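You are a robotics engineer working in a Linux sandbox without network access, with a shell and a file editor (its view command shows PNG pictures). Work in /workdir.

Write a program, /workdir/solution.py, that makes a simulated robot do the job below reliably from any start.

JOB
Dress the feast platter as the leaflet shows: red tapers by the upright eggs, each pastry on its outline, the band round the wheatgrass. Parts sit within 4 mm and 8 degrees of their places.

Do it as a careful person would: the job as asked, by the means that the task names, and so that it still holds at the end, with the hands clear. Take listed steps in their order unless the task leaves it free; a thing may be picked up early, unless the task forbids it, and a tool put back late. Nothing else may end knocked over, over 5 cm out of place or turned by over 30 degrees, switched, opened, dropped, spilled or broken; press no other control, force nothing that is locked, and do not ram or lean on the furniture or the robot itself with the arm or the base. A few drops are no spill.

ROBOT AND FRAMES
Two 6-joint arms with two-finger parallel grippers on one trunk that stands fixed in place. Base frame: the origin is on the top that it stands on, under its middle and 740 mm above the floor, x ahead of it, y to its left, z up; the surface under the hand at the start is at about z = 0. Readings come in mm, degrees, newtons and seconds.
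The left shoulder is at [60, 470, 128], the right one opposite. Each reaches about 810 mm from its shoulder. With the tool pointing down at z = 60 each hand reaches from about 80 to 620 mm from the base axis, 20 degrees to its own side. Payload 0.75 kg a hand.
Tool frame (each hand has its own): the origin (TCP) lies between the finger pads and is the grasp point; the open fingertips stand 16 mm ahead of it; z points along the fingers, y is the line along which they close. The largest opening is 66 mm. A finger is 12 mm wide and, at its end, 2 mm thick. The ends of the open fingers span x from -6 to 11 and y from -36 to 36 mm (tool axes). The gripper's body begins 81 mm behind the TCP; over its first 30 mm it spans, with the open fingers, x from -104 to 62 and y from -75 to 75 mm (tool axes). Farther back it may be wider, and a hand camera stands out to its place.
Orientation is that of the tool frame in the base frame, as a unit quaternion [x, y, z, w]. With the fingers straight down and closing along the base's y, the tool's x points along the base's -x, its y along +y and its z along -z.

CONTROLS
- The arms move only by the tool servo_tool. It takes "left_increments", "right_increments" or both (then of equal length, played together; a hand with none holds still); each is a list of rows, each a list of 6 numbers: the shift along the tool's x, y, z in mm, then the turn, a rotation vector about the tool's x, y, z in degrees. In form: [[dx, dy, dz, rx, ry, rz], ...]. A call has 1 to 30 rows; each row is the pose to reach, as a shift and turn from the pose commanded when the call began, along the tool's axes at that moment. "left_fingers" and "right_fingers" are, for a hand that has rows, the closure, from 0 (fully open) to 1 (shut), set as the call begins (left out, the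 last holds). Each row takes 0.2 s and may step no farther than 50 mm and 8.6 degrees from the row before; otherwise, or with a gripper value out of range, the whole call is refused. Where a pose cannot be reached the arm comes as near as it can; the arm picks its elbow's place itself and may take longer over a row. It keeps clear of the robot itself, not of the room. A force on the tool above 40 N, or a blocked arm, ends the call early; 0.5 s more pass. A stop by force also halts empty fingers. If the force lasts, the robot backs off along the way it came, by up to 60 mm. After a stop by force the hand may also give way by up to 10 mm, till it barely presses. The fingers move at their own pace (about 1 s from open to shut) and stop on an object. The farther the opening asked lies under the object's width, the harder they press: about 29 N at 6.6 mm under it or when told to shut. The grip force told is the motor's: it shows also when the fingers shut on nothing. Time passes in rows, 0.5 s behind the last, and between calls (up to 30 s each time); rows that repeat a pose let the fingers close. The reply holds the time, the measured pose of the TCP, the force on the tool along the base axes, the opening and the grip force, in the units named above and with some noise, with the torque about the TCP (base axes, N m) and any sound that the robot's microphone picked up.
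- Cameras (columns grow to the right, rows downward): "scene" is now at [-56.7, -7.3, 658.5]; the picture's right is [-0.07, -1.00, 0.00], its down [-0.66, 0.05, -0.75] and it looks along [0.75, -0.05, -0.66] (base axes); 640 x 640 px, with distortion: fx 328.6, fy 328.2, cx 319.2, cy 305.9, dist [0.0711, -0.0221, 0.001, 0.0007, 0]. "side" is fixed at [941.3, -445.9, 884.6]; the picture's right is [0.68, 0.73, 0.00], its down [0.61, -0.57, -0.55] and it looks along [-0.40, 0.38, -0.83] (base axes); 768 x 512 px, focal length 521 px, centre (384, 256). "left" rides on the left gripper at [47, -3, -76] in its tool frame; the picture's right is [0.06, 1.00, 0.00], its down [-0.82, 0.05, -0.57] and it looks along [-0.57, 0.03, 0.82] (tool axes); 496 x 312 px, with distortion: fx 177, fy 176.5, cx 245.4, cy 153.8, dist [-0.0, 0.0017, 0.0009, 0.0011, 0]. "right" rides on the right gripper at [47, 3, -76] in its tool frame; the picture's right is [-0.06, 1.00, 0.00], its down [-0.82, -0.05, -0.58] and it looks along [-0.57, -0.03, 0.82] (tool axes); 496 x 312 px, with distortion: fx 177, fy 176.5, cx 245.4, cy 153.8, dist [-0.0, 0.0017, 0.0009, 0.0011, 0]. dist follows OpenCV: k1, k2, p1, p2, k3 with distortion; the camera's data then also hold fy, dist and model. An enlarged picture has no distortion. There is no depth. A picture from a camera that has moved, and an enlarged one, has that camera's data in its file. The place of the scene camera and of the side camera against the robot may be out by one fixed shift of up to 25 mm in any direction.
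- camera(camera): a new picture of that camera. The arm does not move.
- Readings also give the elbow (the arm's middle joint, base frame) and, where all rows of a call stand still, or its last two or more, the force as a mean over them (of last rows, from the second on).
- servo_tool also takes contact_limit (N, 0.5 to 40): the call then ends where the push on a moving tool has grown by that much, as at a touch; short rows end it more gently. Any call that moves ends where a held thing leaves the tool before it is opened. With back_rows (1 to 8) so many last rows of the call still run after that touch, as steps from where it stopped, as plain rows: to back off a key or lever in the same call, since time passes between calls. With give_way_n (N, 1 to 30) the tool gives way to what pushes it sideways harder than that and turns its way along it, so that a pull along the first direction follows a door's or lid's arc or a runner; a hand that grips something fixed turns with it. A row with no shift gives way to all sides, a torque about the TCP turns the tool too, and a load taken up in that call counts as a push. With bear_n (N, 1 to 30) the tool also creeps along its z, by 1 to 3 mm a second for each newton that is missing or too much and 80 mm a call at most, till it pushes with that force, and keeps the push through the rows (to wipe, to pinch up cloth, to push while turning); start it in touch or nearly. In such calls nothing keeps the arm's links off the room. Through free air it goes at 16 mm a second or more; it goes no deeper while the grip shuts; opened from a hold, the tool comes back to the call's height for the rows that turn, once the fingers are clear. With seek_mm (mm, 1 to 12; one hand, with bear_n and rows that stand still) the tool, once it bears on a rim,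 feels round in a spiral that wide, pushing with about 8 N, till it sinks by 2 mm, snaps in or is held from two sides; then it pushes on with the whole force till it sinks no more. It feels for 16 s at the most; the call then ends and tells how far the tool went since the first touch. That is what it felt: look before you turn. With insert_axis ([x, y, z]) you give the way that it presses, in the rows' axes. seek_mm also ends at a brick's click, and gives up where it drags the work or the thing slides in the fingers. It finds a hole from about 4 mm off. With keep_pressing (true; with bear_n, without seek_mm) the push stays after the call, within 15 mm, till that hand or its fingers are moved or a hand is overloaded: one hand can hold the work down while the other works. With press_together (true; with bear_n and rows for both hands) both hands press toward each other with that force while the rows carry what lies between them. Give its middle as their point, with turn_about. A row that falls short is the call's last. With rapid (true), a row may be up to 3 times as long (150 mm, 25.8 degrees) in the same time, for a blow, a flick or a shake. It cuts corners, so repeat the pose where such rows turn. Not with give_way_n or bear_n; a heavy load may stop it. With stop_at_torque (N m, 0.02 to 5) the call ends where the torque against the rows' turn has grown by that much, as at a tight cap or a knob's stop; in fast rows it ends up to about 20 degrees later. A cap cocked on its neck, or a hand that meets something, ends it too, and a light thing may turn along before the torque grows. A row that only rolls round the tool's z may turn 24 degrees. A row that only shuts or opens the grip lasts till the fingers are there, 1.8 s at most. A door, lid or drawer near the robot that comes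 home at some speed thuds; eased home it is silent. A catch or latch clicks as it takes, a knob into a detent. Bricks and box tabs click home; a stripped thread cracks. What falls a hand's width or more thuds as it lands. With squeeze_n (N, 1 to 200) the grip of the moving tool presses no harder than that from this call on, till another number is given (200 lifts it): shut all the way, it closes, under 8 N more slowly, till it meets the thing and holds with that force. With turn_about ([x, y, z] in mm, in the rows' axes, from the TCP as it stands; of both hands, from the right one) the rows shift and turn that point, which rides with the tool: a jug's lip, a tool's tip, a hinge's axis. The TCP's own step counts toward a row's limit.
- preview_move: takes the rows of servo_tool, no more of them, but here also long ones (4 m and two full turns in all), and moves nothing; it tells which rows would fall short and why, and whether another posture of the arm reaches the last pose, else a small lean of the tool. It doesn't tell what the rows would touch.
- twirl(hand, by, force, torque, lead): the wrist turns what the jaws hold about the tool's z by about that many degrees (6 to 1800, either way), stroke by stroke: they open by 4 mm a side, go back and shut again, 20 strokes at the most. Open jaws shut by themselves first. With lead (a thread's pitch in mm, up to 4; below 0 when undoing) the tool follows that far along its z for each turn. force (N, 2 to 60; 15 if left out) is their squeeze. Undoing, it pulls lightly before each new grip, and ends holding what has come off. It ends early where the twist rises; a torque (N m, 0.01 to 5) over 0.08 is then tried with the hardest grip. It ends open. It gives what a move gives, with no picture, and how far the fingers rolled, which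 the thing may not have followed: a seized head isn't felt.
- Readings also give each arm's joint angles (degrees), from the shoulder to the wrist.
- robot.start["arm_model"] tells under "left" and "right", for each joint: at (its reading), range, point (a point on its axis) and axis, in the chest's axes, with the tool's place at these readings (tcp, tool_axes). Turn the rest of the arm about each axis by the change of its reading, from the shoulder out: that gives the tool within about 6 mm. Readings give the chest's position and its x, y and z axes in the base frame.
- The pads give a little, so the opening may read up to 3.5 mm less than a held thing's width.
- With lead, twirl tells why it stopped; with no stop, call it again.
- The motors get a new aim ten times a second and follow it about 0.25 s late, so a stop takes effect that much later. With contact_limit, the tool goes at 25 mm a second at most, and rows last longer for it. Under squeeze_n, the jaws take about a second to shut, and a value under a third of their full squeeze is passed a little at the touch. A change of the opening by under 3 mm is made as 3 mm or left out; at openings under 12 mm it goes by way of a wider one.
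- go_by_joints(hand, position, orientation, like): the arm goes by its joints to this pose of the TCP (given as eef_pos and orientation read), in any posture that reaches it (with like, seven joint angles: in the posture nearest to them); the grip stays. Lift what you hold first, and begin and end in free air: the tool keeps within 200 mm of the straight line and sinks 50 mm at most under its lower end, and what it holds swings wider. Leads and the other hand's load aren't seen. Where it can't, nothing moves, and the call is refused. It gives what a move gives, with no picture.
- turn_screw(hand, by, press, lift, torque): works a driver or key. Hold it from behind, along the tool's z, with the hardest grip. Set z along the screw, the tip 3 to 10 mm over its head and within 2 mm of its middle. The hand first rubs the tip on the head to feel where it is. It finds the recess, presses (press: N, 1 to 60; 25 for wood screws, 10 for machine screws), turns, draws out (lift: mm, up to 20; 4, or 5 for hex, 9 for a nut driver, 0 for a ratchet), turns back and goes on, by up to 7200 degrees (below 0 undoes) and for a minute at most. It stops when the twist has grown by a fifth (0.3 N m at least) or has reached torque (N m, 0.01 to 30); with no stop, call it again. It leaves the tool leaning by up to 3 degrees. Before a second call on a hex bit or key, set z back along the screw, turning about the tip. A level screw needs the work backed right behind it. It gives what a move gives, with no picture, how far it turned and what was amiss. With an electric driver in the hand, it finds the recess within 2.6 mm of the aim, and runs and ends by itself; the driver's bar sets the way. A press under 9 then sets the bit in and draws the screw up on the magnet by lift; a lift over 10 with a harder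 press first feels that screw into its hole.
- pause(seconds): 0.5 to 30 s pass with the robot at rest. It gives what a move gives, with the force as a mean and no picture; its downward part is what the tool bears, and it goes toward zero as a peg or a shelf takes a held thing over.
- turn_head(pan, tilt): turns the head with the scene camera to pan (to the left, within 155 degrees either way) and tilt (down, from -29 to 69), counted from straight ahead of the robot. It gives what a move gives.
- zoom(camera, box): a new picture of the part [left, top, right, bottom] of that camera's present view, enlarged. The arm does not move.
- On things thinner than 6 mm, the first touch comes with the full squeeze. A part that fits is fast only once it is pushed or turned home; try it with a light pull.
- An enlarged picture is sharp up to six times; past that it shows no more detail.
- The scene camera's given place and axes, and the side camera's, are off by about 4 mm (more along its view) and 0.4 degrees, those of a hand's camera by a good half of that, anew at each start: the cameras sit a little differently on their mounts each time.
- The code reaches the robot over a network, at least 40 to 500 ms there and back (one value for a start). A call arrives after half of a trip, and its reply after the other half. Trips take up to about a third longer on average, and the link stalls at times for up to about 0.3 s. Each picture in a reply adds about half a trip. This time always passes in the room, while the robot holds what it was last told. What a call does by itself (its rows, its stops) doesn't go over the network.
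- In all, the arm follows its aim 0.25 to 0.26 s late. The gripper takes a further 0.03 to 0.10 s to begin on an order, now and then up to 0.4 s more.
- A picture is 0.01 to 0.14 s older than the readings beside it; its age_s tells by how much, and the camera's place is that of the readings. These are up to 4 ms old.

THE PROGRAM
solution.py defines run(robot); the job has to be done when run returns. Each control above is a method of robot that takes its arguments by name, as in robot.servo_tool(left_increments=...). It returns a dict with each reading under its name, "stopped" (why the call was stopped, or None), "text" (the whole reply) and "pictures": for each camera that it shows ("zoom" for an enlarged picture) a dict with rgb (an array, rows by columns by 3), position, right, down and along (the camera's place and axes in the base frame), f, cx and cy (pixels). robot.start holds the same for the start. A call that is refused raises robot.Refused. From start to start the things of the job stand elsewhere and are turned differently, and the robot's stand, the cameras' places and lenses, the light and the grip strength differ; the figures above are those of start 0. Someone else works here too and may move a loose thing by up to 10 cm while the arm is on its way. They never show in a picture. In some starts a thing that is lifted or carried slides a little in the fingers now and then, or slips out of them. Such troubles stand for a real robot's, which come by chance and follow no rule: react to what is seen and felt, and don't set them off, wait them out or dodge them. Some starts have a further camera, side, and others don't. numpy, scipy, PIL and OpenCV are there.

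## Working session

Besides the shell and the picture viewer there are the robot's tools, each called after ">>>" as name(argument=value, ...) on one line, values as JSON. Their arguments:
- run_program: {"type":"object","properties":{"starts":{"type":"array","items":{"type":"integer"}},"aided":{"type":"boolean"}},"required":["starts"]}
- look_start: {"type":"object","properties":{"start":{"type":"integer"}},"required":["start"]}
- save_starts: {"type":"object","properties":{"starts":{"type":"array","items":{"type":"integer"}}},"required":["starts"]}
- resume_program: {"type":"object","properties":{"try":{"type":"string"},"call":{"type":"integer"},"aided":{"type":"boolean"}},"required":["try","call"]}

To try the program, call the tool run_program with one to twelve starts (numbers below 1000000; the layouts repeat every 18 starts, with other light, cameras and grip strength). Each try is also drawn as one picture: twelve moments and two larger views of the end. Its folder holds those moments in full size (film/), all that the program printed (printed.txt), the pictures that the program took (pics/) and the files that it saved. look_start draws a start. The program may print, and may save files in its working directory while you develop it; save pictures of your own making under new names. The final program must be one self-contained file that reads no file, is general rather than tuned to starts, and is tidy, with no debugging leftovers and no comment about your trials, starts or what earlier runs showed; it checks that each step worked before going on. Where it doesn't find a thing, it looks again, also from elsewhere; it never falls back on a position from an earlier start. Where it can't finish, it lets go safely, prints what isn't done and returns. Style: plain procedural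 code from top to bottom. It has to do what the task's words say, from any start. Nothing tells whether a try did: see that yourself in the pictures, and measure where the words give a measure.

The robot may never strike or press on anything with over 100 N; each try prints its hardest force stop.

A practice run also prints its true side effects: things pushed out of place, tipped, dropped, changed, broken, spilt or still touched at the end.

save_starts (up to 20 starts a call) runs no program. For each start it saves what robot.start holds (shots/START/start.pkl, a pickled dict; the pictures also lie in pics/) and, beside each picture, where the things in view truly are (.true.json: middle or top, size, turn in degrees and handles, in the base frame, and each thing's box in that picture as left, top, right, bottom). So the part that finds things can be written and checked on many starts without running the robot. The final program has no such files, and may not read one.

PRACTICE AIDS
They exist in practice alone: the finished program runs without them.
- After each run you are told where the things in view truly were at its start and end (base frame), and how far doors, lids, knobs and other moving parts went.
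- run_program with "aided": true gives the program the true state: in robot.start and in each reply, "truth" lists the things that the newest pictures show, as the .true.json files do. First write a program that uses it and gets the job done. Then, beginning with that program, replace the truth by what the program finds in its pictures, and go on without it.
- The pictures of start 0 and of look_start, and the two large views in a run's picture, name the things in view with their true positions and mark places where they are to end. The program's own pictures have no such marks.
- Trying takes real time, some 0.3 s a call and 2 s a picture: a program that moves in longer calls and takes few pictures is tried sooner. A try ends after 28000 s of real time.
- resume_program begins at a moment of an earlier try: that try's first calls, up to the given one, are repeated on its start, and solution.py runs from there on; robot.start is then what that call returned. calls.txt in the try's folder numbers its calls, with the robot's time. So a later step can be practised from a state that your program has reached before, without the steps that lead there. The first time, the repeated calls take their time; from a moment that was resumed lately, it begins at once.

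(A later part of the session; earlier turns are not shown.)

```bash
cd /workdir && cat src/p6_plan.py src/p4_move.py
```

```text
# ---------------------------------------------------------------- choosing grips

def grip(point, yaw=0.0, pitch=0.0, roll=0.0):
    """A tool pose in a thing's own frame, with the pads about the point."""
    return frame(point) @ turn("z", yaw) @ turn("x", roll) @ turn("y", 180 + pitch) @ frame(-PAD)


def low_grip(x, tips, yaw, pitch, roll=0.0):
    """A grip on a flat thing that keeps the fingertips so high above its base."""
    dip = np.abs([np.cos(np.radians(pitch)), *np.sin(np.radians([pitch, roll]))]) @ [4, 6, 22]
    return grip((x, 0, tips + dip), yaw, pitch, roll)


def pastry_grips(x, yaws, wall):
    """Low, level grips are best; others reach a pastry that lies awkwardly. Above its wall it slopes away."""
    grips = []
    for tips, roll in itertools.product((4.2, 8.5), (0, -5, 5, -10, 10)):
        beyond = tips + 0.77 * abs(roll) - wall
        grips += [(low_grip(x, tips, yaw, pitch, roll), (roll / 9) ** 2 + (tips > 5) + 2 * ramp(beyond, -3, 1))
                  for yaw, pitch in itertools.product(yaws, range(-55, 56, 5)) if beyond < 1]
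    return grips


def handling(grips, symmetry, squeeze, heights):
    """Grips with their costs, the turns that leave the thing looking the same, and the squeeze in newtons.

    The heights over its place are those at which it is carried, lined up and let go.
    """
    return dict(grips=np.array([pose for pose, _ in grips]), costs=np.array([cost for _, cost in grips], float),
                spins=turn("z", np.arange(0, 360, symmetry)), squeeze=squeeze, rise=heights[0], stops=heights[1:])


TAPER_HANDLING = handling([(grip((0, 0, z), 0, pitch), z / 60 - 0.7) for z in (42, 56, 70)
                           for pitch in range(-100, 101, 10)], 15, 9, (58, 22, 4))
HANDLING = {
    "pot": handling([(grip((0, 0, 24), 0, pitch), 0) for pitch in range(-100, 101, 5)], 15, 9, (88, 12, 3.5)),
    "band": handling([(low_grip(0, 3.8, 0, pitch), 0) for pitch in range(-50, 51, 5)], 15, 3, (80, 69, 2.5)),
    "red taper": TAPER_HANDLING,
    "yellow taper": TAPER_HANDLING,
    "egg": handling([(grip((0, 0, 25.5), 0, pitch, roll), abs(roll) / 40) for roll in (0, -25, 25, -50, 50)
                     for pitch in range(-160, 161, 20 if roll else 5)], 15, 7, (45, 16, 3)),
    "pakhlava": handling(pastry_grips(0, (-31, 31), 17), 180, 3, (35, 9, 1.5)),
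    "shekerbura": handling(pastry_grips(2.8, (-90, 90), 11.5), 360, 3, (35, 9, 1.5)),
}


def awkwardness(hand, kind, tools, floor):
    """A cost for each tool pose, from its lean and from how near the joints come to their limits."""
    lean = angle_between(tools[..., :3, 2], [0, 0, -1])
    half = KINDS[kind]["width"] / 2
    corners = np.vstack([box((-2, 9), (-half, half), [16]), *BODY[:3]])
    possible = lean < 63
    possible[possible] = (tools[possible][:, 2, :3] @ corners.T).min(1) + tools[possible][:, 2, 3] > floor - 3
    q = np.array([joints_for(hand, shift(z=z) @ tools[possible]) for z in (0, HANDLING[kind]["rise"])])
    margin = joint_margin(hand, q).min(0)
    strain = (lean[possible] / 35) ** 2 + 1.5 * ramp(margin, 10, 0) ** 2 + ramp(q[0, :, 2], 55, 26) ** 2
    cost = np.full(lean.shape, np.inf)
    cost[possible] = np.where(margin > 0, strain, np.inf)
    return cost


def crowding(hand, kind, pose, tool_pose, balls, slack=0.0):
    """A cost for how tight it is round the fingers and how much they hide, and the opening that suits best."""
    own = placed_balls(kind, pose) - [0, 0, 0, slack]
    close = np.vstack([near(balls, apply(tool_pose, [PAD, [0, 0, -140]]), 135), own])
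    swept = np.vstack([close - [0, 0, z, 0] for z in (0, 9, 20, 35)])
    cost, best = np.inf, 66.0
    for opening in np.unique(np.minimum(KINDS[kind]["width"] + np.array([8, 13, 19, 30]), 66)):
        room, height = hand_room(tool_pose, opening, swept)
        if room > 0.5 and height + 2 * slack > 0.5:
            tightness = 5 * ramp(room, 6, 0.5) ** 2 + 4 * ramp(height + slack, 4, 0.5) ** 2
            cost, best = min((cost, best), (tightness, opening))
    if arm_room(hand, joints_for(hand, tool_pose), balls) < 3:
        return np.inf, best
    covered = behind(WORLD["scene"][:3, 3], own[:, :3], gripper_bodies(tool_pose, KINDS[kind]["width"]))
    return cost + (3 if kind == "pot" else 0.8) * covered.mean() ** 2, best


def ease(hand, kind, pose, balls):
    """The cost of the best way to hold a thing that is at this pose."""
    way = HANDLING[kind]
    tools = pose @ way["spins"] @ way["grips"][:, None]
    cost = awkwardness(hand, kind, tools, ground(pose[:3, 3], -20)) + way["costs"][:, None]
    best = np.inf
    for k in np.argsort(cost, axis=None)[:60]:
        if cost.flat[k] + 0.3 < best:
            best = min(best, cost.flat[k] + crowding(hand, kind, pose, tools.reshape(-1, 4, 4)[k], balls)[0])
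    return best


def free_spots(hand, kind, balls):
    """Resting poses on clear flat ground in easy reach, where a thing can be put down and taken anew."""
    x, y = np.meshgrid(np.arange(390, table_edge() - 100, 15), SIDE[hand] * np.arange(-505, -170, 15))
    spots = np.c_[x.ravel(), y.ravel(), np.zeros(x.size)]
    under = ground(spots[:, None] + circle(KINDS[kind]["radius"] + 8, 0, 16))
    spots = spots[(np.ptp(under, axis=1) == 0) & (under[:, 0] != FLOOR)]
    room = np.array([np.min(norm(balls[:, :2] - spot[:2], axis=1) - balls[:, 3]) for spot in spots])
    room -= KINDS[kind]["radius"]
    poses = []
    for distance in (400, 520):
        merit = np.minimum(room, 45) - 0.2 * np.abs(norm((spots - SHOULDER[hand])[:, :2], axis=1) - distance)
        if room[np.argmax(merit)] > 0:
            poses += [resting(kind, frame(spots[np.argmax(merit)] - middle_of(kind, way) * [1, 1, 0]) @ way)
                      for way in attitudes(kind, kind != "band")]
    return poses


def whim(shape):
    """Random costs that grow while nothing works, so that other ways get tried."""
    return np.random.default_rng(int(10 * WORLD["doubt"])).random(shape) * max(0, WORLD["doubt"] - 1)


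def plan_move(hand, thing, goals):
    """The first move of the easiest way to one of the goals, by way of up to two free spots.

    Gives the tool's pose and opening for taking the thing, unless it is held, and for putting it down.
    """
    kind, held, balls = thing["kind"], ARM[hand]["held"] is thing, obstacles(thing)
    grips, extra = HANDLING[kind]["grips"], HANDLING[kind]["costs"]
    if held:
        grips, extra = np.concatenate([grips, [inv(thing["in_hand"])]]), np.r_[extra, 0]
    poses = [thing["pose"], *goals, *free_spots(hand, kind, balls)]
    holds = HANDLING[kind]["spins"] @ grips[:, None]
    cost = np.array([awkwardness(hand, kind, pose @ holds, ground(pose[:3, 3], -20)) for pose in poses])
    for k in range(1 + held * len(goals)):
        cost[k] += np.abs(joints_for(hand, poses[k] @ holds) - ARM[hand]["q"]).max(-1) / 200
    cost += whim(cost.shape[:2] + (1,))
    openings = {}
    if held:
        cost[0] = np.inf
        cost[0, -1, 0], openings[0, len(grips) - 1, 0] = 0, None
    arrived = np.where([0 < k <= len(goals) for k in range(len(poses))], 0, np.inf)
    least, detour = cost.min(2), 5 if held else 3
    for _ in range(1500):
        to_go = [arrived]
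        for _ in range(2):
            onward = np.min(least + to_go[-1][:, None], 0) + extra
            to_go.append(np.r_[np.inf, np.minimum(arrived, np.min(least + onward, 1) + detour)[1:]])
        chain, state = [], 0
        while arrived[state] > 0:
            total = least[state] + extra + least + to_go.pop()[:, None]
            after, g = np.unravel_index(np.argmin(total), total.shape)
            if total[after, g] == np.inf:
                return None
            chain += [(s, g, np.argmin(cost[s, g])) for s in (state, after)]
            state = after
        unchecked = [step for step in chain if step not in openings]
        if not unchecked:
            take, put = (poses[s] @ holds[g, m] for s, g, m in chain[:2])
            return dict(take=take, put=put, goal=poses[chain[1][0]], final=len(chain) == 2,
                        opening=openings[chain[0]], release=openings[chain[1]],
                        cost=[(round(cost[c], 1), extra[c[1]]) for c in chain])
        for s, g, m in unchecked:
            penalty, openings[s, g, m] = crowding(hand, kind, poses[s], poses[s] @ holds[g, m], balls,
                                                  1.5 * (held and g == len(grips) - 1))
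            cost[s, g, m] += penalty
            least[s, g] = cost[s, g].min()
    return None


# ---------------------------------------------------------------- nudging a pastry round

FINGERTIP = np.array([3.5, 0, 16])
PASTRY_EDGES = {"pakhlava": edge_points(PRISM[:4], 4), "shekerbura": edge_points(HALF_DISC, 4)}


def pushed(kind, pose, tip, way):
    """Where a pastry slides to when a fingertip that moves this way has got to the point."""
    rim, normals = PASTRY_EDGES[kind]
    tip = apply(inv(pose), tip) * [1, 1, 0]
    gaps = np.sum((tip - rim) * normals, 1) - 4
    if gaps.max() > 0:
        return pose
    inward, lever = -normals[np.argmax(gaps)], np.cross([0, 0, 1], tip) / 17
    mobility = np.eye(3) + np.outer(lever, lever)
    slant = wrap(heading(np.linalg.solve(mobility, way @ pose[:3, :3])) - heading(inward))
    force = apply(turn("z", np.clip(slant, -25, 25)), inward)
    force *= -gaps.max() / (inward @ mobility @ force)
    return pose @ frame(force) @ turn("z", np.degrees(lever @ force / 17))


def come_to_rest(kind, pose):
    """The pushed pastry lying flat; nothing where it would jam, hang on a board's edge or get near the table's."""
    if ground(pose[:3, 3], -9) < BOARD_TOP:
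        for _ in range(5):
            if ground(apply(pose, PASTRY_EDGES[kind][0])).max() < BOARD_TOP:
                break
            pose = frame(apply(turn("z", downhill(kind, pose) or 0), [2, 0, 0])) @ pose
        else:
            return None
    return shift(z=ground(pose[:3, 3]) - pose[2, 3]) @ pose if pose[0, 3] < table_edge() - 20 else None


def skim(hand, kind, tips, balls):
    """The easiest tool poses that take the shut fingers' tips level and low through the points, and their cost."""
    outward, best = heading(tips[-1] - SHOULDER[hand]), (np.inf, None)
    for lean, yaw in itertools.product(range(10, 56, 5), (0, 180)):
        tools = pointing_down(tips * [1, 1, 0], outward + yaw, lean, outward) @ frame(-FINGERTIP)
        points = np.vstack([apply(pose, FINGER_EDGES) for pose in tools])
        height = 3.5 - np.min(points[:, 2] - ground(points, 3))
        tools = shift(z=height) @ tools
        cost = awkwardness(hand, kind, tools, 0).max() / 4 + (height - ground(tips[-1])) / 10
        if cost < best[0] and all(room_at(hand, joints_for(hand, pose), 0, balls) > 2.5 for pose in tools[::3]):
            best = (cost, tools)
    return best


def plan_nudge(hand, thing):
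    """A push with the shut fingers that makes a pastry clearly easier to take, if it needs one and there is one."""
    kind, pose, balls = thing["kind"], thing["pose"], obstacles(thing)
    best, nudge = min(ease(hand, kind, pose, balls), 20) - 1, None
    if best < 4 or on_platter(pose):
        return None
    level, outward = frame(pose[:3, 3]) @ turn("z", heading(pose[:3, 0])), heading(pose[:3, 3] - SHOULDER[hand])
    away = downhill(kind, pose) if ground(pose[:3, 3], -9) < BOARD_TOP else None
    pushes = [(outward + veer, offset) for veer in range(-75, 76, 25) for offset in (-27, -21, -14, -7, 7, 14, 21, 27)
              if away is None or abs(wrap(outward + veer - away)) < 50]
    for (way, offset), luck in zip(pushes, whim(len(pushes))):
        lane = frame(pose[:3, 3]) @ turn("z", way)
        tips = apply(lane, box(range(-50, 60, 2), [offset], [0]))
        poses = list(itertools.accumulate(tips, lambda now, tip: pushed(kind, now, tip, lane[:3, 0]), initial=level))
        moving = [k for k in range(len(tips)) if poses[k + 1] is not poses[k]]
        for end in moving[7:32:3]:
            after, cost = come_to_rest(kind, poses[end]), luck + (end - moving[0]) / 20
            if after is None or after[2, 3] > pose[2, 3] + 4 or cost + 0.7 > best:
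                continue
            if load_room(shift(z=9) @ after, KINDS[kind]["balls"], balls) > 3:
                cost += min(ease(hand, kind, after, balls), 12 if away is not None else np.inf)
                strain, tools = skim(hand, kind, tips[moving[0] - 4:end], balls) if cost < best else (np.inf, None)
                if cost + strain < best and hand_room(tools[0], 0, placed_balls(kind, pose))[0] > 3:
                    best, nudge = cost + strain, dict(take=tools[0], opening=40, push=tools, after=after)
    return nudge


# ---------------------------------------------------------------- the leaflet's design

STEPS = (("pot",), ("band",), ("red taper", "yellow taper"), ("egg",), ("pakhlava",), ("shekerbura",))
PATIENCE = 8
SLOTS = {kind: [turn("z", angle) @ shift(radius, 0, height) for angle in angles] for kind, radius, height, angles in (
    ("pot", 0, 0, [0]), ("band", 0, SEATS["band", "pot"][0], [0]), ("red taper", 65, 0, range(60, 360, 120)),
    ("yellow taper", 65, 0, range(0, 360, 120)), ("egg", 122, SEATS["egg", "ring"][0], range(60, 360, 120)),
    ("pakhlava", 122, 0, range(30, 360, 60)), ("shekerbura", 122, 0, range(0, 360, 120)))}


def twin(kind, goal, pose):
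    """Of the poses that look the same as the goal, the one nearest to the pose."""
    between = (inv(goal) @ pose)[:2, :2]
    yaw = np.degrees(np.arctan2(between[1, 0] - between[0, 1], between[0, 0] + between[1, 1]))
    return goal @ turn("z", yaw - (wrap(yaw, 360 / len(HANDLING[kind]["spins"])) if kind in PASTRIES else 0))


def misplacement(kind, pose, goal):
    """How many mm and degrees a thing is from the goal."""
    goal = twin(kind, goal, pose)
    return norm(middle_of(kind, pose) - middle_of(kind, goal)), norm(to_row(inv(goal) @ pose)[3:])


def fills(thing, slot):
    distance, angle = misplacement(thing["kind"], thing["pose"], WORLD["platter"] @ slot)
    return distance < (3 if thing["kind"] in PASTRIES else 4) and angle < 6


def in_place(thing):
    return any(fills(thing, slot) for slot in SLOTS[thing["kind"]])


def open_slots(kinds):
    return [(kind, slot) for kind in kinds for slot in SLOTS[kind]
            if not any(thing["kind"] == kind and fills(thing, slot) for thing in WORLD["things"])]


def next_step():
    """The kinds of the first step that is neither done nor given up."""
    return next((kinds for kinds in STEPS if open_slots(kinds) and kinds not in WORLD["abandoned"]), ())


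# ---------------------------------------------------------------- keeping clear

def faces(corners):
    return np.unique(ConvexHull(corners).equations.round(3), axis=0)


PAD = np.array([3.0, 0, 12])
FINGER = np.vstack([box(xs, ys, [z]) for z, xs, ys in (
    (16, (-2, 9), (0, 2.5)), (-20, (-15, 17), (3.3, 18.5)), (-50, (-27, 29), (6, 27.5)), (-81, (-24, 24), (6, 29)))])
BODY = [box((-38, 32), (-75, 75), (-104, -80)), box((-114, -38), (-23, 23), (-141, -91)),
        box((32, 62), (-14, 14), (-94, -71)), box((-42, 26), (-30, 30), (-225, -104))]
FINGER_FACES, BODY_FACES = faces(FINGER), [faces(part) for part in BODY]
FOREARM_FACES = faces(box((-42, 42), (-42, 42), (-35, 335)))
FINGER_EDGES = np.vstack([FINGER[:4] + (FINGER[4:8] - FINGER[:4]) * t for t in np.linspace(0, 1, 7)] + [FINGER[8:]])


def depth(points, planes):
    """Distance from a convex body, below nought inside it."""
    return np.max(points @ planes[:, :3].T + planes[:, 3], -1)


def gripper_bodies(pose, gap):
    return ([FINGER_FACES @ inv(pose @ np.diag([1, side, 1, 1]) @ shift(y=gap / 2)) for side in (1, -1)]
            + [planes @ inv(pose) for planes in BODY_FACES])


def arm_bodies(camera):
    """Faces of the parts of the arms that may be in this camera's way."""
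    if camera != "scene":
        return gripper_bodies(tool(camera), ARM[camera]["gap"])[:2]
    bodies = []
    for hand in HANDS:
        elbow = ARM[hand]["base"] @ links(hand, ARM[hand]["q"] + ARM[hand]["offsets"])[2]
        bodies += gripper_bodies(tool(hand), ARM[hand]["gap"]) + [FOREARM_FACES @ inv(elbow)]
    return bodies


def near(balls, points, reach):
    low, high = points.min(0) - reach, points.max(0) + reach
    return balls[np.all((balls[:, :3] + balls[:, 3:] > low) & (balls[:, :3] - balls[:, 3:] < high), 1)]


def hand_room(pose, opening, balls):
    """Least distance from the gripper to the balls, and its least height above the ground."""
    local = (balls[:, :3] - pose[:3, 3]) @ pose[:3, :3]
    close = (np.abs(local[:, 1]) < 100 + balls[:, 3]) & (np.abs(local[:, 0] + 25) < 115 + balls[:, 3])
    local, radius = local[close], balls[close, 3]
    low = local[:, 2] > -105 - radius
    folded = np.c_[local[low, 0], np.abs(local[low, 1]) - opening / 2, local[low, 2]]
    room = np.min(depth(folded, FINGER_FACES) - radius[low], initial=25)
    high = local[:, 2] < -45 + radius
    for planes in BODY_FACES:
        room = np.min(depth(local[high], planes) - radius[high] - 2, initial=room)
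    edge = FINGER_EDGES + [0, opening / 2, 0]
    points = apply(pose, np.vstack([edge, edge * [1, -1, 1], *BODY]))
    return room, np.min(points[:, 2] - ground(points, 3))


def arm_room(hand, q, balls):
    """Least distance from the upper arm, elbow and forearm to the balls."""
    parts = [ARM[hand]["base"] @ part for part in links(hand, q + ARM[hand]["offsets"])]
    spine = np.vstack([apply(parts[1], [[0, 0, z] for z in (180, 240, 300)]),
                       apply(parts[2], [[0, 0, z] for z in range(0, 301, 30)])])
    balls = near(balls, spine, 70)
    return np.min(norm(spine[:, None] - balls[:, :3], axis=-1) - balls[:, 3] - 45, initial=25)


def load_room(pose, load, balls):
    """Least distance from a carried thing, given as balls in the tool frame, to the balls and the ground."""
    centres = apply(pose, load[:, :3])
    balls = near(balls, centres, 25 + load[:, 3].max())
    gaps = norm(centres[:, None] - balls[:, :3], axis=-1) - balls[:, 3] - load[:, 3:]
    return min(np.min(gaps, initial=25), np.min(centres[:, 2] - load[:, 3] - ground(centres, 8)))


def room_at(hand, q, opening, balls, load=None):
    pose = tool_at(hand, q)
    room = min(*hand_room(pose, opening, balls), arm_room(hand, q, balls) + 6)
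    return room if load is None else min(room, load_room(pose, load, balls))


def within_reach(hand, pose):
    """The pose, drawn towards the shoulder as far as needed to keep the elbow bent."""
    for _ in range(60):
        q = joints_for(hand, pose)
        if min(q[2], q[2] + ARM[hand]["offsets"][2]) > JOINT_LOW[2] - 2:
            break
        wrist = pose[:3, 3] - HAND_LENGTH * pose[:3, 2] - SHOULDER[hand]
        pose = frame(-2 * unit(wrist * [1, 1, 0])) @ pose
    return pose


def lifted(hand, pose, height):
    return within_reach(hand, shift(z=max(0.0, height - pose[2, 3])) @ pose)


def swing(hand, start, end, height, pace):
    """Postures of an eased move by the joints, the tool kept at or above the height."""
    a, b = joints_for(hand, start), joints_for(hand, end)
    steps = tool_at(hand, a + (b - a) * np.linspace(0, 1, 9)[:, None])
    steps = np.array([to_row(inv(p) @ q) for p, q in zip(steps, steps[1:])])
    count = 1 + int(11 * max(norm(steps[:, :3], axis=1).max() / pace, norm(steps[:, 3:], axis=1).max() / 7.5))
    shares = np.arange(1, count + 1) / count
    path = []
    for share in shares - 0.06 * np.sin(2 * np.pi * shares):
        plain = a + (b - a) * share
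        raised = joints_for(hand, lifted(hand, tool_at(hand, plain), height))
        path.append(allowed(raised if np.abs(raised - plain).max() < 40 else plain))
    return path


def route(hand, goal, opening, balls, load):
    """Up, across and down to the goal, no higher than needed; nothing where no way is clear."""
    start, pace = tool(hand), 40 if load is None else 30
    ends = min(room_at(hand, q, opening, balls, load) for q in (ARM[hand]["q"], joints_for(hand, goal)))
    heights = np.arange(min(start[2, 3], goal[2, 3]), 330, 12)
    for height, needed in sorted(itertools.product(heights, (12, 6)), key=lambda way: way[0] - 10 * way[1]):
        above, over = lifted(hand, start, height), lifted(hand, goal, height)
        rise = line(hand, start, above, 20) if height > start[2, 3] + 1 else []
        across = swing(hand, above, over, height, pace)
        sink = line(hand, over, goal, 15) if height > goal[2, 3] + 1 else []
        finer = [(a + b) / 2 for a, b in zip([ARM[hand]["q"], *rise][-1:] + across, across)] + across
        if (all(room_at(hand, q, opening, balls, load) > needed for q in finer)
                and all(room_at(hand, q, opening, balls, load) > min(ends - 2, 4) for q in rise + sink)):
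            return rise + rise[-1:] + across + across[-1:] * bool(sink) + sink
    return None


def travel(robot, hand, goal, opening=None, must=True):
    """Take the hand, with what it holds, to the goal by a clear way."""
    arm = ARM[hand]
    options = {} if opening is None else {hand + "_fingers": closure(opening)}
    for _ in range(3):
        held = arm["held"]
        load = None if held is None else placed_balls(held["kind"], held["in_hand"])
        path = route(hand, goal, max(arm["gap"], opening or 0), obstacles(), load)
        if path is None:
            break
        stopped = drive(robot, {hand: path}, **options)
        if not stopped:
            return True
        if held is not None and not holding(hand):
            raise Trouble(f"the {held['kind']} slipped out")
        anchor(robot, hand)
    if must:
        raise Trouble(f"the {hand} hand found no clear way")
    return False
```

```bash
cd /workdir && cat src/p3a_models.py src/p3b_fit.py
```

```text
# ---------------------------------------------------------------- what the things look like

def saturation(colours):
    return (colours[..., 0] - colours[..., 2]) / (colours[..., 0] + 12)


def hue(colours):
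    """Nought on red and grey, one on yellow."""
    return (colours[..., 1] - colours[..., 2]) / np.maximum(colours[..., 0] - colours[..., 2], 0.14 * colours[..., 0] + 8)


def ramp(values, low, high):
    return np.clip((values - low) / (high - low), 0, 1)


def redness(colours):
    return ramp((colours[..., 0] - 2.6 * colours[..., 1] + 1.6 * colours[..., 2]) / (colours[..., 0] + 20), 0.05, 0.4)


def not_red(colours):
    return 1 - redness(colours)


def yellowness(colours):
    return ramp(saturation(colours), 0.48, 0.72) * ramp(hue(colours), 0.5, 0.62) * ramp(hue(colours), 1.15, 0.95)


def greenness(colours):
    return ramp((colours[..., 1] - np.maximum(colours[..., 0], colours[..., 2])) / (colours[..., 1] + 8), -0.05, 0.15)


def leafiness(colours):
    """High on grass, half as high on the soil under it."""
    return 0.6 * greenness(colours) + 0.6 * ramp(colours[..., 2], 110, 35)


def whiteness(colours):
    return 1.5 * ramp(np.abs(saturation(colours)), 0.45, 0.08) * ramp(colours[..., 0], 40, 80)


def bakedness(colours):
    return ramp(saturation(colours), 0.42, 0.66) * ramp(hue(colours), 0.1, 0.22) * ramp(hue(colours), 0.72, 0.62)


def glaze(colours):
    return ramp(colours[..., 0] - colours[..., 2], 50, 140) * ramp(hue(colours), 0.66, 0.56) * ramp(hue(colours), 0.2, 0.3)


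def paleness(colours):
    return ramp(saturation(colours), 0.68, 0.42) * ramp(colours[..., 0], 40, 80)


def creaminess(colours):
    return 8 * np.clip(hue(colours), 0.45, 0.8) * (colours[..., 0] > colours[..., 1])


def doughiness(colours):
    return ramp(hue(colours), 0.38, 0.58)


def darkness(colours):
    return -2.5 * np.log(np.maximum(colours[..., 2], 0) + 10)


def copper(colours):
    return ramp(saturation(colours), 0.42, 0.62)


def lathe(profile, count=32):
    return np.vstack([circle(radius, height, count) for radius, height in profile])


def box(xs, ys, zs):
    return np.array(list(itertools.product(xs, ys, zs)), float)


def balls(centres, radius):
    return np.c_[centres, np.full(len(centres), float(radius))]


def part(points, tint, count=None, depth=2.5, normals=None):
    """A convex body, or with normals a flat mark, whose tint is stronger inside its outline than outside."""
    return dict(points=points, tint=tint, count=count or len(points), depth=depth, normals=normals)


def model(parts, cover, solid=None, skin=(), **facts):
    """Parts are what is seen of a thing, cover is the balls that others keep clear of, solid what hides others.

    Skin lists points inside the thing with the tint that shows there.
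    """
    solid = [parts[0]["points"]] if solid is None else solid
    body = np.vstack(solid)
    ways = np.vstack([unit(lathe([(1, -1), (1, 0), (1, 1)], 12)), [[0, 0, -1], [0, 0, 1]]])
    return dict(parts=parts, balls=np.vstack(cover), body=body, middle=(body.min(0) + body.max(0)) / 2,
                radius=norm(np.ptp(body, axis=0)) / 2, hulls=[np.c_[ways, -(ways @ p.T).max(1)] for p in solid],
                skin=skin, **facts)


def herringbone():
    points, normals = [], []
    for row, slope, count in ((-6, 1, 8), (0, -1, 8), (6, 1, 6)):
        along, across = unit(np.array([[5, 4 * slope, 0], [-4 * slope, 5, 0]]))
        for y, run, side in itertools.product(np.arange(count) * 4 - 2 * count + 2, (-1.7, 1.7), (-1, 1)):
            points.append([row + 0.6, y, 21.4 - 0.03 * row] + run * along + 0.7 * side * across)
            normals.append(side * across)
    return part(np.array(points), darkness, depth=0.65, normals=np.array(normals))


def taper_model(tint):
    stick = lathe([(5.8, 0), (5.8, 80.2), (3.1, 87.5)], 16)
    return model([part(stick, tint, 48), part(stick[16:], tint, 24)],
                 [balls(box([0], [0], range(4, 90, 6)), 6.7)],
                 skin=[(box([0], [0], range(22, 80, 5)), tint)], count=3, hand="right", width=12)


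LATITUDES = np.radians(np.linspace(-90, 90, 21))
EGG = lathe(zip(20.3 * np.cos(LATITUDES) * (1 - 0.06 * np.sin(LATITUDES)),
                np.maximum(26.3 + 27.6 * np.sin(LATITUDES), 0)), 24)
POT, GRASS = lathe([(23.5, 0), (28.5, 33), (28.5, 35.5)]), lathe([(23.2, 36), (22.5, 89)], 24)
DIAMOND = edge_points(np.array([[33.0, 0, 0], [0, 20, 0], [-33, 0, 0], [0, -20, 0]]), 4.5)[0]
PRISM = np.vstack([[[33, 0, z], [0, 20, z], [-33, 0, z], [0, -20, z]] for z in (0.0, 20.5)])
HALF_DISC = np.array([[35.7 * np.cos(a) - 15, 34.7 * np.sin(a), 0] for a in LATITUDES])
DOME = apply(turn("y", 1.8), np.vstack([HALF_DISC * scale + [x, 0, z]
                                        for scale, x, z in ((1, 0, 12.2), (0.82, -0.8, 17.7), (0.58, -1, 21.2))]))
CRUST = edge_points(HALF_DISC[::2] * 0.92, 4.5)[0]
SHEET = np.array([[x, y, z] for x, z in ((0, 0), (-144, 263), (-149, 261)) for y in (-210, 210)], float)
STAND = edge_points(np.array([[0.0, -210, 2], [0, 210, 2], [-190, 210, 2], [-190, -210, 2]]), 8)
BOARD_TOP, BOARD_HALF = 10.0, np.array([144.0, 119.0])
PLATE = lathe([(161, -FLOOR), (167.7, 12)], 72)
KINDS = {
    "pot": model([part(GRASS, leafiness, 48), part(POT[32:], whiteness, 48), part(POT, whiteness, 32)],
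                 [balls(lathe([(19.5, 6), (21, 14), (22.5, 22), (23, 30)], 20), 6),
                  balls(lathe([(12, z) for z in (44, 55, 66, 77, 88)], 8), 12.5)],
                 [POT, lathe([(24, 36), (25.5, 98)])],
                 skin=[(lathe([(12, 58), (12, 72)], 8), greenness)], count=1, hand="right", width=57),
    "band": model([part(lathe([(28.25, 0), (28.25, 17)]), redness, 64, 1.7),
                   *[part(circle(24.8, z, 32), not_red, 24, 1.7) for z in (0, 17)]],
                  [balls(lathe([(24.8, 4), (24.8, 14)], 30), 4)],
                  skin=[(lathe([(26.5, 5), (26.5, 13)], 16), redness)], count=1, hand="right", width=56.5),
    "red taper": taper_model(redness),
    "yellow taper": taper_model(yellowness),
    "egg": model([part(EGG, redness, 64)], [[[0, 0, 19, 19.5], [0, 0, 25, 21.2], [0, 0, 32, 19.3], [0, 0, 38, 16]]],
                 skin=[(lathe([(12, 26), (10, 38)], 8), redness)], count=3, hand="right", width=42),
    "pakhlava": model([part(PRISM, bakedness, 48), part(PRISM[4:], glaze, 32),
                       part(lathe([(5.2, 21.5), (5.7, 24), (2, 27.5)], 12), paleness, 24)],
                      [balls(np.vstack([DIAMOND * 0.88 + [0, 0, z] for z in (5, 12, 18)]), 2.8), [[0, 0, 16, 12]]],
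                      skin=[(DIAMOND * 0.55 + [0, 0, 6], bakedness), (circle(1.5, 24.5, 4), paleness)],
                      count=6, hand="left", width=34.2),
    "shekerbura": model([herringbone(), part(DOME, creaminess, 48)],
                        [balls(np.vstack([CRUST + [0, 0, 5], CRUST + [0, 0, 12], CRUST * 0.7 + [0, 0, 18]]), 3.4),
                         balls(box([1], [-12, 0, 12], [10]), 11)], [np.vstack([HALF_DISC, DOME])],
                        skin=[(CRUST * 0.6 + [0, 0, 7], doughiness)], count=3, hand="left", width=36),
    "cup": model([], [balls(lathe([(21.5, 6), (21.5, 16.5)], 22), 4)], [lathe([(25, 0), (25, 20)], 12)]),
    "holder": model([], [balls(circle(8, 7.5, 8), 5)], [lathe([(12, 0), (12, 12)], 12)]),
    "ring": model([], [balls(lathe([(20.5, 8), (20.5, 17.5)], 24), 3)], [lathe([(23.5, 0), (23.5, 20)], 12)]),
    "socket": model([], [balls(lathe([(6.5, 7), (6.5, 13)], 8), 3.5)], [lathe([(9.5, 0), (9.5, 16)], 12)]),
    "collar": model([], [balls(circle(26.5, 4, 24), 3.5)], [lathe([(28.5, 0), (28.5, 6.5)], 12)]),
    "platter": model([part(PLATE, copper, 120), part(MARK_POINTS[::2], whiteness, None, 2.5, MARK_NORMALS[::2])],
                     [balls(circle(165, 9.5, 190), 3)], [PLATE * [1, 1, 0]]),
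    "board": model([part(box(BOARD_HALF[0] * np.array([-1, 1]), [-BOARD_HALF[1], BOARD_HALF[1]], [BOARD_TOP]),
                         creaminess, 160, 3)], [np.zeros((0, 4))]),
    "leaflet": model([part(STAND[0][STAND[0][:, 0] < -15], whiteness, None, 3, STAND[1][STAND[0][:, 0] < -15])],
                     [balls(box([-146 * t], range(-195, 200, 26), [263 * t]), 20) for t in np.linspace(0.03, 0.96, 12)],
                     [SHEET]),
    "tea things": model([], [balls(box([-150, -110, -70], range(215, 400, 40), [35]), 45),
                             balls(box([-150], range(250, 400, 30), [80]), 40),
                             balls(box(range(20, 230, 35), range(215, 400, 35), [5]), 32)],
                        [box([-190, -30], [160, 400], [0, 10])]),
}
LOOSE = ("pot", "red taper", "yellow taper", "band", "egg", "pakhlava", "shekerbura")
PASTRIES = ("pakhlava", "shekerbura")


# ---------------------------------------------------------------- fitting outlines

STEP = np.array([0.2, 0.3, 0.3, 0.2, 0, -0.2, -0.3, -0.3, -0.2])


def outline(view, pose, piece, count):
    """Points round a part's outline in the picture, with their pixels and outward normals."""
    points = apply(pose, piece["points"])
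    pixels = project(view, points)
    if piece["normals"] is not None:
        ahead = np.cross(pose[:3, 2], piece["normals"] @ pose[:3, :3].T)
        return points, pixels, unit((project(view, points + 0.2 * ahead) - pixels)[:, ::-1] * [-1, 1])
    order = cv2.convexHull(pixels.astype(np.float32), returnPoints=False)[:, 0]
    order = np.r_[order, order[0]]
    sides = np.diff(pixels[order], axis=0)
    run = np.r_[0, np.cumsum(norm(sides, axis=1) + 1e-6)]
    along = (np.arange(count) + 0.5) / count * run[-1]
    k = np.searchsorted(run, along) - 1
    share = ((along - run[k]) / (run[k + 1] - run[k]))[:, None]
    rim = points[order[k]] * (1 - share) + points[order[k + 1]] * share
    return rim, project(view, rim), unit(sides[k, ::-1] * [1, -1])


def middle_of(kind, pose):
    return apply(pose, KINDS[kind]["middle"])


def look_alike(kind, other):
    """Whether the other thing makes this one's outline hard to tell, even from behind it."""
    theirs, mine = KINDS[other]["parts"], KINDS[kind]["parts"]
    return kind in LOOSE and (theirs[0]["tint"] is mine[0]["tint"] if theirs else other in ("socket", "ring"))


def blockers(view, kind, pose, others, alike=True):
    """Faces of the bodies that may hide a thing from the camera, with or without those that look like it."""
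    eye, found = view["pose"][:3, 3], list(view["arms"])
    ray = middle_of(kind, pose) - eye
    for other in others:
        its_pose, towards = other["pose"], middle_of(other["kind"], other["pose"]) - eye
        scale = min(1, 0.6 * norm(ray) / norm(towards)) if alike and look_alike(kind, other["kind"]) else 1
        nearest = ray * np.clip(scale * towards @ ray / (ray @ ray), 0, 1)
        if norm(scale * towards - nearest) < KINDS[kind]["radius"] + KINDS[other["kind"]]["radius"]:
            its_pose = frame(eye, scale * np.eye(3)) @ frame(-eye) @ its_pose
            found += [planes @ inv(its_pose) for planes in KINDS[other["kind"]]["hulls"]]
    return found


def behind(eye, points, bodies):
    """Which points lie behind one of the convex bodies, seen from the eye."""
    covered = np.zeros(len(points), bool)
    for planes in bodies:
        start, end = planes[:, :3] @ eye + planes[:, 3], points @ planes[:, :3].T + planes[:, 3]
        crossing = start / np.where(np.abs(start - end) < 1e-9, 1e-9, start - end)
        enter = np.where(start > 0, np.where(end > 0, 1.0, crossing), 0).max(1)
        covered |= enter < np.where((start <= 0) & (end > 0), crossing, 1).min(1)
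    return covered


def hidden(view, points, bodies):
    pixels = project(view, points)
    outside = np.any((pixels < 3) | (pixels > np.array(view["image"].shape[1::-1]) - 3), 1)
    return outside | behind(view["pose"][:3, 3], points, bodies)


def find_edges(view, pose, piece, reach, bodies):
    """Look across a part's outline, within reach mm, for the place where its tint falls off."""
    rim, pixels, normals = outline(view, pose, piece, piece["count"])
    scale, reach = view["f"] / norm(rim.mean(0) - view["pose"][:3, 3]), min(reach, 2 * piece["depth"] ** 1.6)
    width = max(0.9 / scale, 0.4 + 0.12 * reach)
    offsets = np.arange(-reach - 1.7 * width, reach + 1.8 * width, width / 3) * scale
    lines = pixels[:, None] + normals[:, None] * offsets[:, None]
    colours = sum(sample(view["image"], lines + k * normals[:, None, ::-1] * [1, -1]) for k in (-1.2, 0, 1.2)) / 3
    values = piece["tint"](np.nan_to_num(colours)) + 0 * colours[..., 0]
    steps, contrast = (np.nan_to_num(sliding_window_view(row, 9, 1) @ STEP) for row in (values, colours))
    steps *= ramp(norm(contrast, axis=-1), 4, 14)
    nearness = 1 / (1 + 0.5 * (offsets[4:-4] / (reach * scale)) ** 2)
    found, strength, _ = peak_offset(steps * nearness, offsets[4:-4])
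    clear = ~hidden(view, rim, bodies)
    return dict(points=apply(inv(pose), rim), pixels=pixels + normals * found[:, None], normals=normals, clear=clear,
                strength=clear * ramp(strength, 0.1, 0.45), scale=np.full(len(rim), scale))


def all_edges(view, pose, parts, reach, bodies):
    edges = [find_edges(view, pose, piece, reach, bodies) for piece in parts]
    return dict({key: np.concatenate([edge[key] for edge in edges]) for key in edges[0]},
                view={key: view[key] for key in ("camera", "pose", "f", "centre")})


def edge_errors(edges, pose):
    """How far, in mm, the outline at this pose lies from the edges found."""
    return np.sum((project(edges["view"], apply(pose, edges["points"])) - edges["pixels"]) * edges["normals"],
                  1) / edges["scale"]


def agreement(edges, pose):
    """The share of the visible outline that the picture bears out."""
    return np.sum(edges["strength"] * ramp(np.abs(edge_errors(edges, pose)), 1.2, 0.15)) / max(edges["clear"].sum(), 1)


def colouring(view, kind, pose, others):
    """How far the picture shows the thing's colours inside its outline."""
    shares, bodies = [], blockers(view, kind, pose, others, False)
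    for points, tint in KINDS[kind]["skin"]:
        points = apply(pose, points)
        points = points[~hidden(view, points, bodies)]
        shares += [np.mean(tint(sample(view["image"], project(view, points))))] if len(points) > 2 else []
    return min(shares, default=1.0)


def height_over_ground(kind, pose):
    points = apply(pose, KINDS[kind]["body"])
    return np.min(points[:, 2] - ground(points))


def belief(kind, guess, doubt, axes=np.eye(3), resting=False):
    """What is expected of a pose before looking: a function that gives its surprise."""
    def surprise(pose):
        tilt = (pose[:3, :3] @ guess[:3, :3].T)[[2, 0, 1, 1, 2, 0], [1, 2, 0, 2, 0, 1]]
        change = np.r_[(middle_of(kind, pose) - middle_of(kind, guess)) @ axes, 28.65 * (tilt[:3] - tilt[3:]) @ axes]
        return np.r_[change / doubt, [height_over_ground(kind, pose) / 0.4] if resting else []]
    return surprise


def adjust(kind, pose, sightings, surprise, reach, slack=(0.01,)):
    """The pose that best meets the edges of one or more pictures.

    Each picture may be shifted by its slack, and may show the thing a little stouter or thinner.
    """
    drift, centre = np.zeros((len(sightings), 4)), frame(KINDS[kind]["middle"])
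    spread = np.c_[slack, slack, slack, np.full(len(slack), 0.4)]
    weight = np.concatenate([edges["strength"] / (0.3 + 1.2 / edges["scale"]) ** 2 for edges in sightings])
    for _ in range(2 * len(sightings)):
        def misfit(change):
            trial, drifts = pose @ centre @ from_row(change[:6]) @ inv(centre), drift + change[6:].reshape(-1, 4)
            errors = [edge_errors(edges, frame(off[:3]) @ trial) + off[3] for edges, off in zip(sightings, drifts)]
            return np.concatenate(errors + [surprise(trial), (drifts / spread).ravel()])
        error, slope = jacobian(misfit, 6 + drift.size)
        trust = np.r_[weight / (1 + (2.5 * error[:len(weight)] / reach) ** 2) ** 2, np.ones(len(error) - len(weight))]
        change = -np.linalg.solve(slope.T @ (slope * trust[:, None]), slope.T @ (trust * error))
        pose, drift = pose @ centre @ from_row(change[:6]) @ inv(centre), drift + change[6:].reshape(-1, 4)
    return pose


def straightened(view, points, grain, border):
    """The picture round the points at grain mm a pixel; the scene camera's as if it looked straight down."""
    pose = frame(view["pose"][:3, 3]) @ turn("x", 180) if view["camera"] == "scene" else view["pose"]
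    small = dict(pose=pose, f=np.median(apply(inv(pose), points)[:, 2]) / grain, centre=np.zeros(2))
    pixels = np.clip(project(small, points), -2 * small["f"], 2 * small["f"])
    small["centre"] = border - pixels.min(0)
    grid = np.stack(np.meshgrid(*[np.arange(int(size) + 2 * border) + 0.5 for size in np.ptp(pixels, axis=0)]), -1)
    blur = 0.4 * grain * view["f"] / norm(points.mean(0) - pose[:3, 3])
    return dict(small, image=sample(cv2.GaussianBlur(view["image"], (0, 0), blur),
                                    project(view, pose[:3, 3] + 100 * rays(small, grid))))


def candidates(view, parts, poses, span, grain, taken=()):
    """Shift each rough pose about by span mm to where the picture resembles the thing; best first."""
    spots, half = np.array([apply(pose, parts[0]["points"].mean(0)) for pose in poses]), int(span / grain)
    small = straightened(view, np.vstack([apply(pose, piece["points"]) for pose in poses for piece in parts]),
                         grain, half + 12)
    image = small["image"]
    free = np.ones(image.shape[:2], np.float32)
    for other in taken:
        for piece in KINDS[other["kind"]]["parts"]:
            if piece["normals"] is None and piece["tint"] is not not_red:
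                cv2.fillConvexPoly(free, np.int32(outline(small, other["pose"], piece, 32)[1]), np.nan)
    windows = [sliding_window_view(np.pad(piece["tint"](np.nan_to_num(image)) * free + 0 * image[..., 0], half,
                                          constant_values=np.nan), (2 * half + 1,) * 2) for piece in parts]
    found = []
    for pose, spot in zip(poses, spots):
        score, count = 0, 0
        for piece, window in zip(parts, windows):
            _, pixels, normals = outline(small, pose, piece, piece["count"] // 2)
            inner, outer = (np.clip(np.int32(pixels + way * piece["depth"] / grain * normals), 0,
                                    np.array(image.shape[1::-1]) - 1).T for way in (-1, 1))
            steps = np.clip(window[inner[1], inner[0]] - window[outer[1], outer[0]], -0.5, 0.5)
            score, count = score + np.nansum(steps, 0), count + len(pixels)
        for row, column in np.argwhere((score == cv2.dilate(score, np.ones((9, 9)))) & (score > 0.06 * count)):
            there = at_height(small, project(small, spot) + [column - half, row - half], spot[2])
            found.append((score[row, column] / count, frame(there - spot) @ pose))
    return [pose for _, pose in sorted(found, key=lambda item: -item[0])]


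def sight(view, kind, guesses, span, expect, others, parts=None):
    """Fit a thing to one picture from the best of some guesses; expect gives the belief that goes with a guess."""
    parts = parts or KINDS[kind]["parts"]
    bodies = blockers(view, kind, guesses[0], others)
    rough = span and candidates(view, parts, guesses, span, min(piece["depth"] for piece in parts) / 1.6)
    best = dict(kind=kind, agreement=0.0, view=view)
    for pose in (rough or guesses[:1])[:3]:
        surprise = expect(pose)
        for reach in (4, 2.5, 1.5, 1.2):
            edges = all_edges(view, pose, parts, reach, bodies)
            pose = adjust(kind, pose, [edges], surprise, reach)
        if agreement(edges, pose) >= best["agreement"]:
            best.update(pose=pose, agreement=agreement(edges, pose), edges=edges, visible=edges["clear"].mean(),
                        colouring=colouring(view, kind, pose, others))
        if best["agreement"] > 0.8:
            break
    return best
```

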